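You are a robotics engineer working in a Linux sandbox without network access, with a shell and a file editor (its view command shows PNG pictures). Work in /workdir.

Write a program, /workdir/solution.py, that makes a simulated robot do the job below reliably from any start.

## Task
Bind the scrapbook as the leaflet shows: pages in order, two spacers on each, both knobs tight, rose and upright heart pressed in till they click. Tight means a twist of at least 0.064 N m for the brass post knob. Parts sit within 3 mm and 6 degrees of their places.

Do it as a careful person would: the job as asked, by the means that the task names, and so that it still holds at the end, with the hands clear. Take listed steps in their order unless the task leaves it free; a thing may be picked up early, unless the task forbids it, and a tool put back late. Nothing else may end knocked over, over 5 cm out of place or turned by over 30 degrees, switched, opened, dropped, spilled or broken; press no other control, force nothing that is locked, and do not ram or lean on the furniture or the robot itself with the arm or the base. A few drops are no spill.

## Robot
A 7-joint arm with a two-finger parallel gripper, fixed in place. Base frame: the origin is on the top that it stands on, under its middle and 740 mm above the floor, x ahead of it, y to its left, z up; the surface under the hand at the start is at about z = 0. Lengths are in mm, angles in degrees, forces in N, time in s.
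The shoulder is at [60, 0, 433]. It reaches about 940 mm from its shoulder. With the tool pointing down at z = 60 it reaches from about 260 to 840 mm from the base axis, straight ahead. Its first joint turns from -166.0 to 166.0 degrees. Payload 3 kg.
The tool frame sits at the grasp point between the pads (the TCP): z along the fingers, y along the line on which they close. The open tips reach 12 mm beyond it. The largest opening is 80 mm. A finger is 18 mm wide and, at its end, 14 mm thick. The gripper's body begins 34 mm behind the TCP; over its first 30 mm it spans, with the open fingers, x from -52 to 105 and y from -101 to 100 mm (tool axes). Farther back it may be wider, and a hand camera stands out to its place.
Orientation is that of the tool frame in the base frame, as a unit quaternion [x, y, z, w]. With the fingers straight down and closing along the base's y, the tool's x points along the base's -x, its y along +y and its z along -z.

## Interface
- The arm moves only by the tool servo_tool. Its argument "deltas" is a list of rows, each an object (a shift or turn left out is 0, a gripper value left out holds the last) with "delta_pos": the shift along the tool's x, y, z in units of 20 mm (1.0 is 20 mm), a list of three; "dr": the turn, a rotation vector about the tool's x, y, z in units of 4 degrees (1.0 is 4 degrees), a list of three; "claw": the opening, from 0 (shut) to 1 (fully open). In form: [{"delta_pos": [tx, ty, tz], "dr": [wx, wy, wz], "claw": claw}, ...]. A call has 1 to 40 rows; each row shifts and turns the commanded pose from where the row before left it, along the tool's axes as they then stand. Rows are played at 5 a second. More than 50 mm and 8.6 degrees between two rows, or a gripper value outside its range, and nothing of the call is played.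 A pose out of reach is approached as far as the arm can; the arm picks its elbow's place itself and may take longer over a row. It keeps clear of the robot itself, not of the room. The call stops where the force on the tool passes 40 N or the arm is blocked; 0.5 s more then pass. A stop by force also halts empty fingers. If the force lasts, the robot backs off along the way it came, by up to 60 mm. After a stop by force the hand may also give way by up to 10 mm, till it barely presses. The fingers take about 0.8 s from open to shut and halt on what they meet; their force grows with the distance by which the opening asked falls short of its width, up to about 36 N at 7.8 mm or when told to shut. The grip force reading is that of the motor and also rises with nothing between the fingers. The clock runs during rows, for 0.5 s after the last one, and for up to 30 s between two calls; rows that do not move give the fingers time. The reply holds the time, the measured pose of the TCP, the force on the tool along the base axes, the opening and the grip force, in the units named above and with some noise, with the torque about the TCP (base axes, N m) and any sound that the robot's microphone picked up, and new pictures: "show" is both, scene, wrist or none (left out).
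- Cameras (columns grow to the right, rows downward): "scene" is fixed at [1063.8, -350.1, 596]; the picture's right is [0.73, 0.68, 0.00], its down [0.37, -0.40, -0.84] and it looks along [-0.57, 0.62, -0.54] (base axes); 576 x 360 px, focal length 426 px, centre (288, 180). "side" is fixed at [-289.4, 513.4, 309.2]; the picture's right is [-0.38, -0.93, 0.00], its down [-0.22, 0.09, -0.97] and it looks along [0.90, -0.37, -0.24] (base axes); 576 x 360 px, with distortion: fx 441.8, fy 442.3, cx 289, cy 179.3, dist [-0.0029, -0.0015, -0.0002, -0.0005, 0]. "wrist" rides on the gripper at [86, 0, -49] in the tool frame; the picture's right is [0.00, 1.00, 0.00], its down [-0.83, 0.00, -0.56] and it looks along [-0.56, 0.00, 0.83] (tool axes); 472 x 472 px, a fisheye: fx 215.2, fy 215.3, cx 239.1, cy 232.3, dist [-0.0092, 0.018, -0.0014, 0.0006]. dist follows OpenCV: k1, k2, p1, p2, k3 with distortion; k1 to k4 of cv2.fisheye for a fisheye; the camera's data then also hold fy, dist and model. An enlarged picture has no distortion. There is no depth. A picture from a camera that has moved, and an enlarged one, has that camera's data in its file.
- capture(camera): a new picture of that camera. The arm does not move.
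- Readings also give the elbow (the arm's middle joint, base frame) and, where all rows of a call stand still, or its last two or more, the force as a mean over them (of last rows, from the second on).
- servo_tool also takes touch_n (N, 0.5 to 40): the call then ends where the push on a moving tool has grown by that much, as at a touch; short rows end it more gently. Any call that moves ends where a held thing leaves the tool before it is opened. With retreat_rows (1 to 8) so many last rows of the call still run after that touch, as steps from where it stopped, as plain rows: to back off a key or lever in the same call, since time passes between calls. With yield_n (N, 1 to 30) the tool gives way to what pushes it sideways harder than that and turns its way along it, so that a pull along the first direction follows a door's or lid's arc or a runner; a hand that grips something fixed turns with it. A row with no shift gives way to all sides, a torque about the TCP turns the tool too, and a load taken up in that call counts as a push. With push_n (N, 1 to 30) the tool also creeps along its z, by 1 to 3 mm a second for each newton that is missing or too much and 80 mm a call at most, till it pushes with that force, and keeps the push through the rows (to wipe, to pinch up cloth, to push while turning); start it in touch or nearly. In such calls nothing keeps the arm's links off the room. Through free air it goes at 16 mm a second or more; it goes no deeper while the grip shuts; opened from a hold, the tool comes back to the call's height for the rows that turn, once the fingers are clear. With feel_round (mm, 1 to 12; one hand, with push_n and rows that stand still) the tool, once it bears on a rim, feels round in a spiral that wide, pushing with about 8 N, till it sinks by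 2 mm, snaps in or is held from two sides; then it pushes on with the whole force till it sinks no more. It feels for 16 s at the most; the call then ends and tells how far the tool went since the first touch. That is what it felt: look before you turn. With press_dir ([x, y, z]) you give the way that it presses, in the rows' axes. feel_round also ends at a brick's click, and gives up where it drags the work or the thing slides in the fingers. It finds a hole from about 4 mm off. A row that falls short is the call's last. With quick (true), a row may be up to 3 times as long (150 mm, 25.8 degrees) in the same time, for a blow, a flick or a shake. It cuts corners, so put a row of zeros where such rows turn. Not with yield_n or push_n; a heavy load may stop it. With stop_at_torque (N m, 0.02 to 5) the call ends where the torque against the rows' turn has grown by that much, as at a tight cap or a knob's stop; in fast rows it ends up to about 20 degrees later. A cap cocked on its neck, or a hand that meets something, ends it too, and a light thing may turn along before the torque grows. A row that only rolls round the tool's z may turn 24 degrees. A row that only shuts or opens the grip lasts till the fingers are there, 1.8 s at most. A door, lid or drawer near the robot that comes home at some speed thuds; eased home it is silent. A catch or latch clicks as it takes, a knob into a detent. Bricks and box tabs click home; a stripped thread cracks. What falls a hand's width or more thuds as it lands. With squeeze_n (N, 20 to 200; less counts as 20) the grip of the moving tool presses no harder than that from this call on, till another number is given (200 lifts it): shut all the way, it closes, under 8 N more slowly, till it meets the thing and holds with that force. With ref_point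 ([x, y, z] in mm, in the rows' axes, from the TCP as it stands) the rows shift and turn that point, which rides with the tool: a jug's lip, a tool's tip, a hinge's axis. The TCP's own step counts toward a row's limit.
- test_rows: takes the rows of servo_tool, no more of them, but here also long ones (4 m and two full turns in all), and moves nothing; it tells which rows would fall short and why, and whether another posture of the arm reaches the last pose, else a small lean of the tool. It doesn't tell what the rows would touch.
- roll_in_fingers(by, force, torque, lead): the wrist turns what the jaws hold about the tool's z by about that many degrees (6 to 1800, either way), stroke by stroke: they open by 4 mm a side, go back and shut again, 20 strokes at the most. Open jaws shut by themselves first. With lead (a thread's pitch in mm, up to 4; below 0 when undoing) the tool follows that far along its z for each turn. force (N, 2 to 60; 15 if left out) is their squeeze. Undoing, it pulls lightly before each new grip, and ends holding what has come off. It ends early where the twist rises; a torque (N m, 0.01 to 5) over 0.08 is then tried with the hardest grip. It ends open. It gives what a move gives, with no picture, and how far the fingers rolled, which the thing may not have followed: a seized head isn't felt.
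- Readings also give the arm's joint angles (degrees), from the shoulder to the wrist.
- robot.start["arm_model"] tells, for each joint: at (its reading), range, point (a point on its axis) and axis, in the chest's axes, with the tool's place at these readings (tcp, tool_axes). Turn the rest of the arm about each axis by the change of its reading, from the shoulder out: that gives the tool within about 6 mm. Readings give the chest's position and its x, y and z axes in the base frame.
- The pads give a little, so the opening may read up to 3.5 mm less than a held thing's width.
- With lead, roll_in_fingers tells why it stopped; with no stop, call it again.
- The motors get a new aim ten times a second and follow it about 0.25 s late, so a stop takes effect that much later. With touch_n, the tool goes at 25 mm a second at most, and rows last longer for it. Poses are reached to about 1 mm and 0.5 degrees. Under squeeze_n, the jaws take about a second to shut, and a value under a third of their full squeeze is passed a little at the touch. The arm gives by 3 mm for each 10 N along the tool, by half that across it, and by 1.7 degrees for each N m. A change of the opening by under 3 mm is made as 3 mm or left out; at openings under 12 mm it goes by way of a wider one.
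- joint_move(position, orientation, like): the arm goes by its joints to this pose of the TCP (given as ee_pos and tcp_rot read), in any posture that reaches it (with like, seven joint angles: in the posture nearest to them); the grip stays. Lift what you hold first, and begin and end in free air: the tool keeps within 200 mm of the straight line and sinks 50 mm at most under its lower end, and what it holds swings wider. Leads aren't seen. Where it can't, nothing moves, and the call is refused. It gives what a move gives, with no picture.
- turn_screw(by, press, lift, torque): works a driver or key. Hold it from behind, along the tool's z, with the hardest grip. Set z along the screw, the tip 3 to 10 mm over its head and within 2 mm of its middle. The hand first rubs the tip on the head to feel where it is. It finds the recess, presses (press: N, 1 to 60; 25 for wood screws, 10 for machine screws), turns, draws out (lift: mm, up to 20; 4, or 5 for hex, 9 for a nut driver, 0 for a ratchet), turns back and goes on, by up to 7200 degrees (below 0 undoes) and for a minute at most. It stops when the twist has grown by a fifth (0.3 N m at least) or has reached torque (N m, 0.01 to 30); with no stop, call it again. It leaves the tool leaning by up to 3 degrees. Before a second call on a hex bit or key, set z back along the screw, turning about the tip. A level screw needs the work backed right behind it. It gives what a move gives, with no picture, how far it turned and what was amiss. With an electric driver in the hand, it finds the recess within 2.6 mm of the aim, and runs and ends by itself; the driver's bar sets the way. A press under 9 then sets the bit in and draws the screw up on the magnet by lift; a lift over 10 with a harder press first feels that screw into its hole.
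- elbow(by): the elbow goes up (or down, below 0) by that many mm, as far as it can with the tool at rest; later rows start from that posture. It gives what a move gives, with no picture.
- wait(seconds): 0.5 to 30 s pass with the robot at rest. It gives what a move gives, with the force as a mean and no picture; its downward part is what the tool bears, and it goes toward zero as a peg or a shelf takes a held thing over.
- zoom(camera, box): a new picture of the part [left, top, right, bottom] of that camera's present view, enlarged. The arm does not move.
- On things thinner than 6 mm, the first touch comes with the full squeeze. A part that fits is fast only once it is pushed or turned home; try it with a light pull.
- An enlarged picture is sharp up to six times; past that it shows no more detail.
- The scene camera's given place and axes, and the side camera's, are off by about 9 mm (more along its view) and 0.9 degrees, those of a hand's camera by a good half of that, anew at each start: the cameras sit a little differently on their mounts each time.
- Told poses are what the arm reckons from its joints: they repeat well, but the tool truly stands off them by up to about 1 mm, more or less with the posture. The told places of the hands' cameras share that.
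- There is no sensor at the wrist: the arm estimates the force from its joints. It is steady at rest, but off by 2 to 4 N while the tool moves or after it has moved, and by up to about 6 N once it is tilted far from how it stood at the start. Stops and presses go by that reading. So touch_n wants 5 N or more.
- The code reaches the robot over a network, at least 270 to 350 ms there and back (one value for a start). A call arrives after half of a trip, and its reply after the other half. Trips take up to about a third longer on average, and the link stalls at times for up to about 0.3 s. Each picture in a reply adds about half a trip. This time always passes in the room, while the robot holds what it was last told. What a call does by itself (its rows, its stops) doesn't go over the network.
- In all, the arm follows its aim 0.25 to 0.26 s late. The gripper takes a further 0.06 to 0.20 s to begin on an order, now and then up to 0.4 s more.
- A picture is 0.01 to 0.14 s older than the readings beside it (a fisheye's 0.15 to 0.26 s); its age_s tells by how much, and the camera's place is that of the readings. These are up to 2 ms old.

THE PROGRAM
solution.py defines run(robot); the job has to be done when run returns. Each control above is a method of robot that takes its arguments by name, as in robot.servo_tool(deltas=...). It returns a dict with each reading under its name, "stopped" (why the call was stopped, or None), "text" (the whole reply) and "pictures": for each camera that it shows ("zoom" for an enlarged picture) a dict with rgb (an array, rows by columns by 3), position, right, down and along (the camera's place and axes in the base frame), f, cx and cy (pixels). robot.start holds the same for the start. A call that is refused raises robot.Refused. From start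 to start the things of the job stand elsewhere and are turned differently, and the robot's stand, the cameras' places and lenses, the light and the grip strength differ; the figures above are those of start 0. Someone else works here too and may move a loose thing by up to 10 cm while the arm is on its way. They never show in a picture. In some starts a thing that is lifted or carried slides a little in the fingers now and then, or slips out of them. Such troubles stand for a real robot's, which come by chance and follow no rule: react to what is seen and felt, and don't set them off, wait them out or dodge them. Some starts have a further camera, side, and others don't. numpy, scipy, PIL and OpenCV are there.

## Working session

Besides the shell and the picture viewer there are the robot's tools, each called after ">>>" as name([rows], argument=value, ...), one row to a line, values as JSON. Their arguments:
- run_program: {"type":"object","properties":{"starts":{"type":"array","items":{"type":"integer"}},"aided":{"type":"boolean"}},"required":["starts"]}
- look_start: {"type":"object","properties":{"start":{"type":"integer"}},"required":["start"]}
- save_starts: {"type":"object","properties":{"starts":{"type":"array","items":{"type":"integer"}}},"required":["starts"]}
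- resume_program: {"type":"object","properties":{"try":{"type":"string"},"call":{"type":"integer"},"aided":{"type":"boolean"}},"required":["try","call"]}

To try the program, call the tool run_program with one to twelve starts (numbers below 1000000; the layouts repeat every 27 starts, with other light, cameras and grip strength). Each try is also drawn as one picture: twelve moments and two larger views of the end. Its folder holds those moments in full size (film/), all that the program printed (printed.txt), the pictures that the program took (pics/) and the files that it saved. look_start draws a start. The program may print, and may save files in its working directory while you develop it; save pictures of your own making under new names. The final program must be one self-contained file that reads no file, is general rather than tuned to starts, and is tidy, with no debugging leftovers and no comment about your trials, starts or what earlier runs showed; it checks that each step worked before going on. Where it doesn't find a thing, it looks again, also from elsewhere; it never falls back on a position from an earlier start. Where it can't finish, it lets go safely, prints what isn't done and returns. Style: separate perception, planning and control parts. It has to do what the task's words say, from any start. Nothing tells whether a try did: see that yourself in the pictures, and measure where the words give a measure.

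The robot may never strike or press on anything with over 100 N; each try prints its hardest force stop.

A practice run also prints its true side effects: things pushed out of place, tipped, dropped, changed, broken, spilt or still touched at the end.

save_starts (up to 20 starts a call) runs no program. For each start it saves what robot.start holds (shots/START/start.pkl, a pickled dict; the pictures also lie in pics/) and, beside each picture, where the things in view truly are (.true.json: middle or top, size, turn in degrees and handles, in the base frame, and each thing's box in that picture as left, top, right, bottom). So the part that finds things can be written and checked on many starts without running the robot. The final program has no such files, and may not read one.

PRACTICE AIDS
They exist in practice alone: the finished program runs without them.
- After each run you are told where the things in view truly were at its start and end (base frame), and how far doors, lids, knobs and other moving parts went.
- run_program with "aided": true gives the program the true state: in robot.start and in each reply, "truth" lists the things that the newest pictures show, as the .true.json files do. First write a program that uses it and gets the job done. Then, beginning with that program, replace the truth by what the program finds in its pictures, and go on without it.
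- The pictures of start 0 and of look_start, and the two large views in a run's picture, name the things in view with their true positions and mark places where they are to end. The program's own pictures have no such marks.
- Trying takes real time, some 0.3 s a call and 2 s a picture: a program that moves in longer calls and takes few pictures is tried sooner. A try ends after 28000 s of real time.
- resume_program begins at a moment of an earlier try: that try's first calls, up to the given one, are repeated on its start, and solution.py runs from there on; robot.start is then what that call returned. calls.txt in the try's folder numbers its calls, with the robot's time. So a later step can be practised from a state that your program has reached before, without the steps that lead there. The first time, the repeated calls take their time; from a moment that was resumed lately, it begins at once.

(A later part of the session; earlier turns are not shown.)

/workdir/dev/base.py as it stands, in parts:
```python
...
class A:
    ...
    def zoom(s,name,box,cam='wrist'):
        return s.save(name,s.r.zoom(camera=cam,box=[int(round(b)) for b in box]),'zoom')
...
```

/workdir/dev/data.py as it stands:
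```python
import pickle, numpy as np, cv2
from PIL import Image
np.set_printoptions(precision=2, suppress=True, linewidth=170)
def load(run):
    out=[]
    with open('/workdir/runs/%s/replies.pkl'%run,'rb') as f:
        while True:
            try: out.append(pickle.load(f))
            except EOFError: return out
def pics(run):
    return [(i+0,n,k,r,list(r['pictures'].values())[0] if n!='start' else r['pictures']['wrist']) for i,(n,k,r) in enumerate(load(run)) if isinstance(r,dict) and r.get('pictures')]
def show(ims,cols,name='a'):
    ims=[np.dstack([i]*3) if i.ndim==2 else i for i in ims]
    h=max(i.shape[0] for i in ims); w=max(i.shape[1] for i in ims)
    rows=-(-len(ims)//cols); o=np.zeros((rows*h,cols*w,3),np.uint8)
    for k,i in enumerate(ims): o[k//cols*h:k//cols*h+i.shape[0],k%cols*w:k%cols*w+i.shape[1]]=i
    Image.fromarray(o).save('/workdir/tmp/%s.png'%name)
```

```bash
cd /workdir && ls runs/00{3,4,5}_start4/pics runs/002_start1 | head -60; cat tmp/truth.txt | head -40
```

```text
runs/002_start1:
pics

runs/003_start4/pics:
000_scene.json
000_scene.png
000_side.json
000_side.png
000_wrist.json
000_wrist.png
001_zoom.json
001_zoom.png

runs/004_start4/pics:
000_scene.json
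000_scene.png
000_side.json
000_side.png
000_wrist.json
000_wrist.png
001_zoom.json
001_zoom.png
002_zoom.json
002_zoom.png
003_zoom.json
003_zoom.png
004_zoom.json
004_zoom.png
005_zoom.json
005_zoom.png
006_zoom.json
006_zoom.png
007_zoom.json
007_zoom.png
008_zoom.json
008_zoom.png
009_zoom.json
009_zoom.png

runs/005_start4/pics:
000_scene.json
000_scene.png
000_side.json
000_side.png
000_wrist.json
000_wrist.png
002_wrist.json
002_wrist.png
004_wrist.json
004_wrist.png
006_zoom.json
006_zoom.png
007_zoom.json
007_zoom.png
008_zoom.json
008_zoom.png
009_zoom.json
009_zoom.png
010_zoom.json
010_zoom.png
0 [269.3, 464.4, 248.7] [0.0, 1.0, 0.0, 0.0] [1063.8 -350.1  596. ] 426.1 [-289.4  513.4  309.2] 215.2
     blue album page [737.0, 321.0, 16.0] [132.0, 90.0, 10.0] -115.0 0 [11.0, 22.0] {}
     brass post knob [582.0, 154.0, 19.0] [22.0, 22.0, 16.0] 63.0 0 [11.0, 27.0] {}
     brass post knob [598.0, 210.0, 19.0] [22.0, 22.0, 16.0] 0.0 0 [11.0, 27.0] {}
     front cover [470.0, 321.0, 17.0] [126.0, 96.0, 12.0] 0.0 0 [11.0, 23.0] {}
     green album page [786.0, 102.0, 15.0] [132.0, 90.0, 10.0] 143.0 8 [0.0, 30.0] {}
     pearl spacer [277.0, 306.0, 15.0] [16.0, 16.0, 8.0] -29.0 0 [11.0, 19.0] {}
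     pearl spacer [323.0, 210.0, 15.0] [16.0, 16.0, 8.0] -155.0 0 [11.0, 19.0] {}
     pearl spacer [342.0, 73.0, 4.0] [16.0, 16.0, 8.0] 50.0 0 [0.0, 8.0] {}
     pearl spacer [350.0, 298.0, 15.0] [16.0, 16.0, 8.0] 125.0 0 [11.0, 19.0] {}
     pearl spacer [370.0, 258.0, 15.0] [16.0, 16.0, 8.0] -76.0 0 [11.0, 19.0] {}
     pearl spacer [546.0, 82.0, 4.0] [16.0, 16.0, 8.0] -26.0 180 [0.0, 8.0] {}
     pearl spacer [558.0, 361.0, 15.0] [16.0, 16.0, 8.0] -22.0 0 [11.0, 19.0] {}
     pearl spacer [559.0, 198.0, 15.0] [16.0, 16.0, 8.0] 175.0 0 [11.0, 19.0] {}
     pink album page [184.0, 375.0, 16.0] [132.0, 90.0, 10.0] 109.0 0 [11.0, 22.0] {}
     red paper rose [578.0, 263.0, 23.0] [35.0, 36.0, 23.0] -24.0 0 [11.0, 34.0] {}
     yellow album page [222.0, 204.0, 16.0] [132.0, 90.0, 10.0] 80.0 0 [11.0, 22.0] {}
1 [444.2, 255.0, 332.2] [0.0, 1.0, 0.0, -0.001] [  29.8 -199.   845.9] 468.1 [-295.2  385.5  346.6] 215.2
     blue album page [829.0, 294.0, 16.0] [132.0, 90.0, 10.0] -73.0 0 [11.0, 22.0] {}
     brass post knob [632.0, 49.0, 12.0] [22.0, 22.0, 16.0] 59.0 44 [-4.0, 27.0] {}
     brass post knob [635.0, 145.0, 19.0] [22.0, 22.0, 16.0] -86.0 0 [11.0, 27.0] {}
     front cover [532.0, 266.0, 17.0] [126.0, 96.0, 12.0] -177.0 0 [11.0, 23.0] {}
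     green album page [811.0, 118.0, 16.0] [132.0, 90.0, 10.0] -174.0 0 [11.0, 22.0] {}
     pearl spacer [299.0, 342.0, 7.0] [16.0, 16.0, 8.0] 3.0 90 [-3.0, 18.0] {}
     pearl spacer [354.0, 181.0, 15.0] [16.0, 16.0, 8.0] -9.0 0 [11.0, 19.0] {}
     pearl spacer [373.0, 282.0, 15.0] [16.0, 16.0, 8.0] 177.0 0 [11.0, 19.0] {}
     pearl spacer [376.0, 251.0, 15.0] [16.0, 16.0, 8.0] -26.0 0 [11.0, 19.0] {}
     pearl spacer [378.0, 325.0, 15.0] [16.0, 16.0, 8.0] -153.0 0 [11.0, 19.0] {}
     pearl spacer [396.0, 79.0, 15.0] [16.0, 16.0, 8.0] -155.0 0 [11.0, 19.0] {}
     pearl spacer [425.0, 247.0, 15.0] [16.0, 16.0, 8.0] 57.0 0 [11.0, 19.0] {}
     pearl spacer [543.0, 10.0, 4.0] [16.0, 16.0, 8.0] -55.0 0 [0.0, 8.0] {}
     pink album page [264.0, 261.0, 16.0] [132.0, 90.0, 10.0] 0.0 0 [11.0, 22.0] {}
     red paper rose [649.0, 225.0, 28.0] [35.0, 36.0, 23.0] 0.0 0 [17.0, 40.0] {}
     yellow album page [264.0, 133.0, 16.0] [132.0, 90.0, 10.0] 0.0 0 [11.0, 22.0] {}
2 [269.3, 397.0, 327.4] [0.0, 1.0, 0.0, 0.0] [751.6 994.4 650. ] 472.8 [1278.1  643.4  474. ] 215.2
     blue album page [389.0, -193.0, 16.0] [132.0, 90.0, 10.0] 75.0 8 [0.0, 32.0] {}
     brass post knob [398.0, 118.0, 19.0] [22.0, 22.0, 16.0] -92.0 0 [11.0, 27.0] {}
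     brass post knob [433.0, 65.0, 19.0] [22.0, 22.0, 16.0] -135.0 0 [11.0, 27.0] {}
     front cover [602.0, 77.0, 17.0] [126.0, 96.0, 12.0] -135.0 0 [11.0, 23.0] {}
     green album page [319.0, 21.0, 16.0] [132.0, 90.0, 10.0] -21.0 0 [11.0, 22.0] {}
```

```bash
cd /workdir && ls runs/005_start4/pics/*.png | tail -20; cat > dev/t3.py <<'E'
from lib import *
fs=sorted(glob.glob('/workdir/runs/005_start4/pics/*zoom.png'))
show([cv2.resize(np.array(Image.open(f))[...,:3],(300,300)) for f in fs],5)
E
cd dev; python t3.py
```

```text
runs/005_start4/pics/000_scene.png
runs/005_start4/pics/000_side.png
runs/005_start4/pics/000_wrist.png
runs/005_start4/pics/002_wrist.png
runs/005_start4/pics/004_wrist.png
runs/005_start4/pics/006_zoom.png
runs/005_start4/pics/007_zoom.png
runs/005_start4/pics/008_zoom.png
runs/005_start4/pics/009_zoom.png
runs/005_start4/pics/010_zoom.png
runs/005_start4/pics/011_zoom.png
runs/005_start4/pics/012_side.png
```

View /workdir/tmp/a.png

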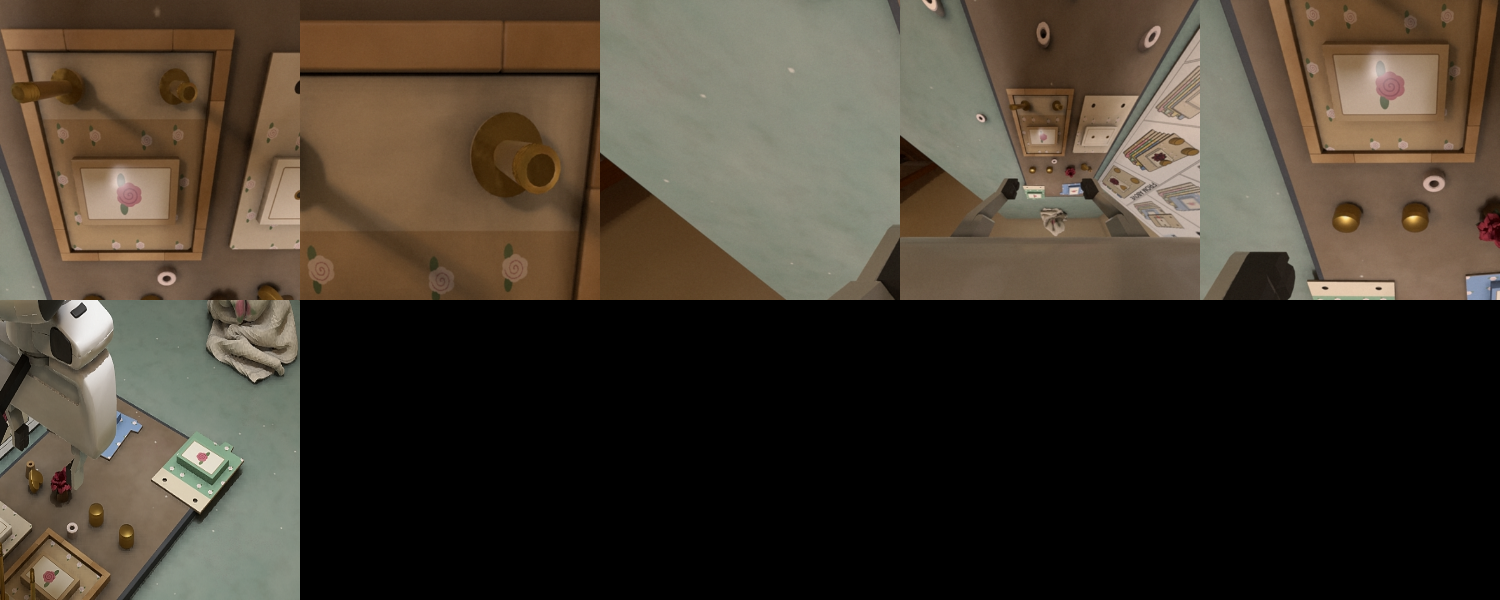

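```bash
cd /workdir && cat > dev/t3.py <<'E'
from lib import *
fs=sorted(glob.glob('/workdir/runs/004_start4/pics/*zoom.png'))
show([cv2.resize(np.array(Image.open(f))[...,:3],None,fx=.8,fy=.8) for f in fs],3)
E
cd dev; python t3.py
```

```text
(no output)
```

View /workdir/tmp/a.png

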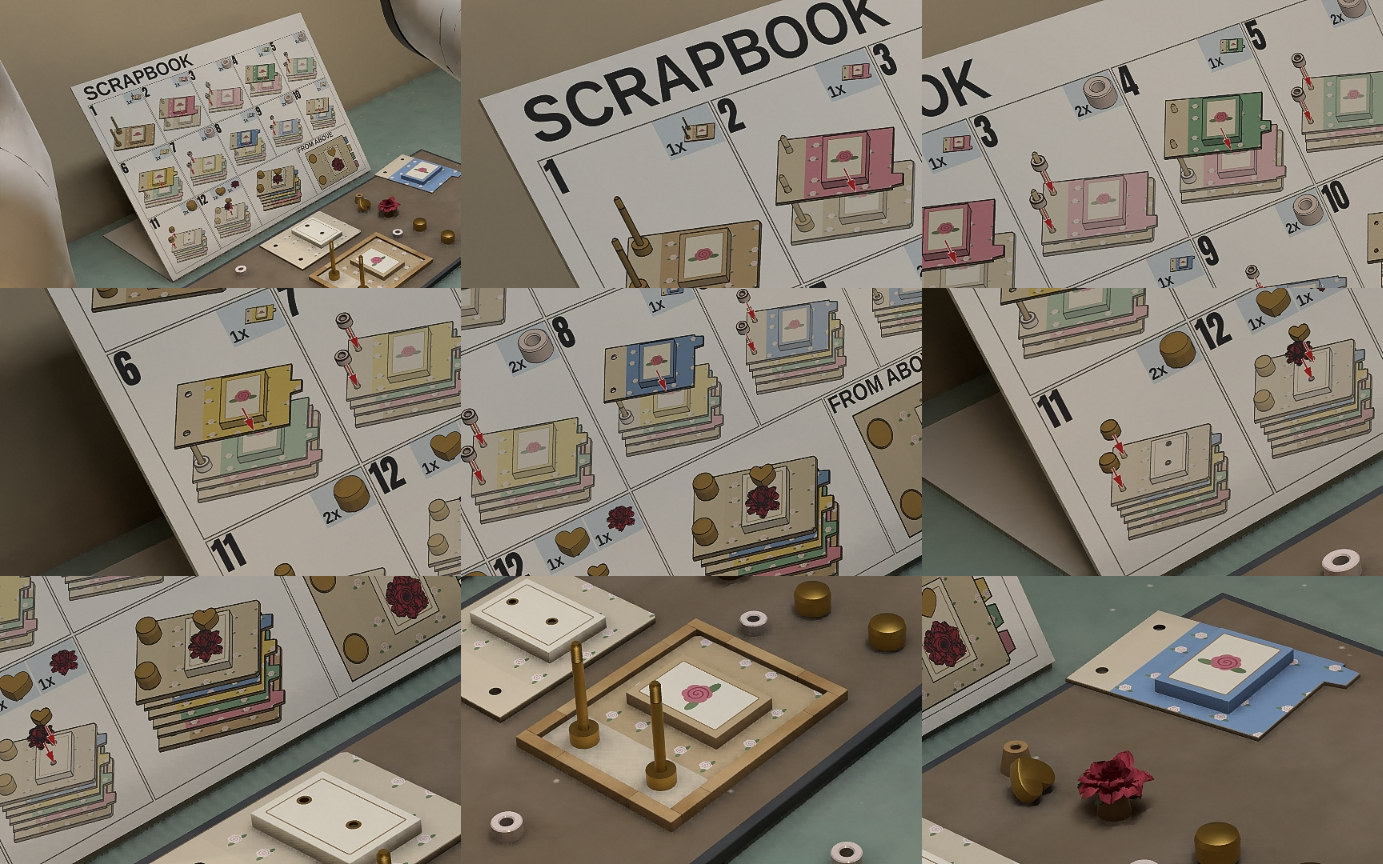

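```bash
cd /workdir && python - <<'E'
import pickle,numpy as np
d=pickle.load(open('shots/4/start.pkl','rb'))
print(d.keys()); 
for j in d['arm_model']['joints'] if 'joints' in d['arm_model'] else d['arm_model']: print(j)
print({k:(v if k!='rgb' else 0) for k,v in d['pictures']['wrist'].items()})
E
grep -h -i "snap\|click" runs/010_start*/printed.txt | cut -c1-420; grep -h "touch_n" runs/010_start10/printed.txt | cut -c1-200; grep -h "test_rows" runs/011_start0/log.txt | cut -c1-300 | head -3
```

```text
dict_keys(['stopped', 'text', 'time', 'ee_pos', 'tcp_rot', 'wrist_force', 'torque', 'width', 'grasp_force', 'joint angles', 'elbow', 'chest position', 'chest axes', 'pictures', 'arm_model'])
at
range
point
axis
slides
tcp
tool_axes
{'position': array([ 363.2, -183.6,  329.5]), 'right': array([9.0e-04, 1.0e+00, 1.9e-03]), 'down': array([ 0.8269, -0.0018,  0.5625]), 'along': array([ 0.5625,  0.0011, -0.8269]), 'f': 215.2, 'cx': 239.1, 'cy': 232.3, 'fy': 215.3, 'dist': array([-0.0092,  0.018 , -0.0014,  0.0006]), 'model': 'fisheye', 'age_s': 0.188, 'rgb': 0}
go [582. 309.  40.] {'touch_n': 6} | time: 38.9 ; ee_pos: [582.4, 309.8, 51.4] ; tcp_rot: [-0.7, 0.714, -0.001, 0.001] ; wrist_force: [0.9, -1.0, -1.9] ; torque: [0.01, 0.11, -0.12] ; width: 0.0 ; grasp_force: 19.0 ; joints allow a turn about the tool's z of: [130.0, -190.0] ; heard: snap ; stopped in row 15: the force on the tool changed by as much as was asked; the commanded pose now lies on the row's line, as far 
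go [482.6 309.5  38.6] {'push_n': 18} | time: 34.0 ; ee_pos: [483.0, 309.2, 36.1] ; tcp_rot: [-0.706, 0.708, 0.004, -0.001] ; wrist_force: [-2.1, -2.0, 16.5] ; mean force: [-2.18, -1.81, 16.75] ; torque: [-0.14, 0.4, 0.01] ; width: 33.0 ; grasp_force: 20.7 ; joints allow a turn about the tool's z of: [220.0, -200.0] ; heard: snap
go [582. 309.  28.] {'touch_n': 6} | time: 28.8 ; ee_pos: [582.9, 308.9, 40.2] ; tcp_rot: [-0.7, 0.714, -0.001, 0.001] ; wrist_force: [0.6, 1.1, 1.9] ; torque: [-0.25, 0.03, 0.06] ; width: 32.0 ; gras
go [582. 309.  40.] {'touch_n': 6} | time: 38.9 ; ee_pos: [582.4, 309.8, 51.4] ; tcp_rot: [-0.7, 0.714, -0.001, 0.001] ; wrist_force: [0.9, -1.0, -1.9] ; torque: [0.01, 0.11, -0.12] ; width: 0.0 ; gra
go [582. 309.  40.] {'touch_n': 10} | time: 42.3 ; ee_pos: [582.1, 308.9, 51.3] ; tcp_rot: [-0.7, 0.714, -0.001, 0.001] ; wrist_force: [1.0, -1.4, -0.7] ; torque: [0.06, 0.0, -0.22] ; width: 0.0 ; gra
go [582. 309.  40.] {'touch_n': 15} | time: 45.9 ; ee_pos: [582.1, 309.0, 51.3] ; tcp_rot: [-0.7, 0.714, -0.001, 0.001] ; wrist_force: [0.1, -1.9, -0.2] ; torque: [0.16, -0.06, -0.29] ; width: 0.0 ; g
  #1 w0 test_rows {'deltas': 12} every row is in reach
  #4 w8 test_rows {'deltas': 6} every row is in reach
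  #7 w14 test_rows {'deltas': 4} every row is in reach
```

```bash
cd /workdir && python - <<'E'
import pickle,numpy as np
d=pickle.load(open('shots/4/start.pkl','rb'))
for k,v in d['arm_model'].items(): print(k,v)
E
grep -h "stopped in row 15" runs/010_start10/printed.txt | cut -c280-700
```

```text
at [-23.32, -5.03, -1.99, 150.08, -0.28, 35.02, -25.05]
range [[-164.0, 164.0], [-99.0, 99.0], [-164.0, 164.0], [6.0, 174.0], [-164.0, 164.0], [-33.0, 179.0], [-209.0, 119.0]]
point [[60.0, 0.0, 0.0], [60.0, 0.0, 0.0], [34.5, 11.0, 314.8], [108.8, -24.2, 322.1], [369.2, -146.3, 54.6], [369.2, -146.3, 54.6], [448.8, -183.5, -52.5]]
axis [[0.0, 0.0, 1.0], [0.3958, 0.9183, 0.0], [-0.0806, 0.0347, 0.9961], [0.4274, 0.9041, 0.0031], [0.519, -0.2426, -0.8197], [0.4238, 0.9058, 0.0003], [-0.001, 0.0007, -1.0]]
slides [False, False, False, False, False, False, False]
tcp [448.7, -183.5, -152.5]
tool_axes [[-1.0, 0.0004, 0.001], [0.0004, 1.0, 0.0007], [-0.001, 0.0007, -1.0]]
eard: snap ; stopped in row 15: the force on the tool changed by as much as was asked; the commanded pose now lies on the row's line, as far along as the tool got
```

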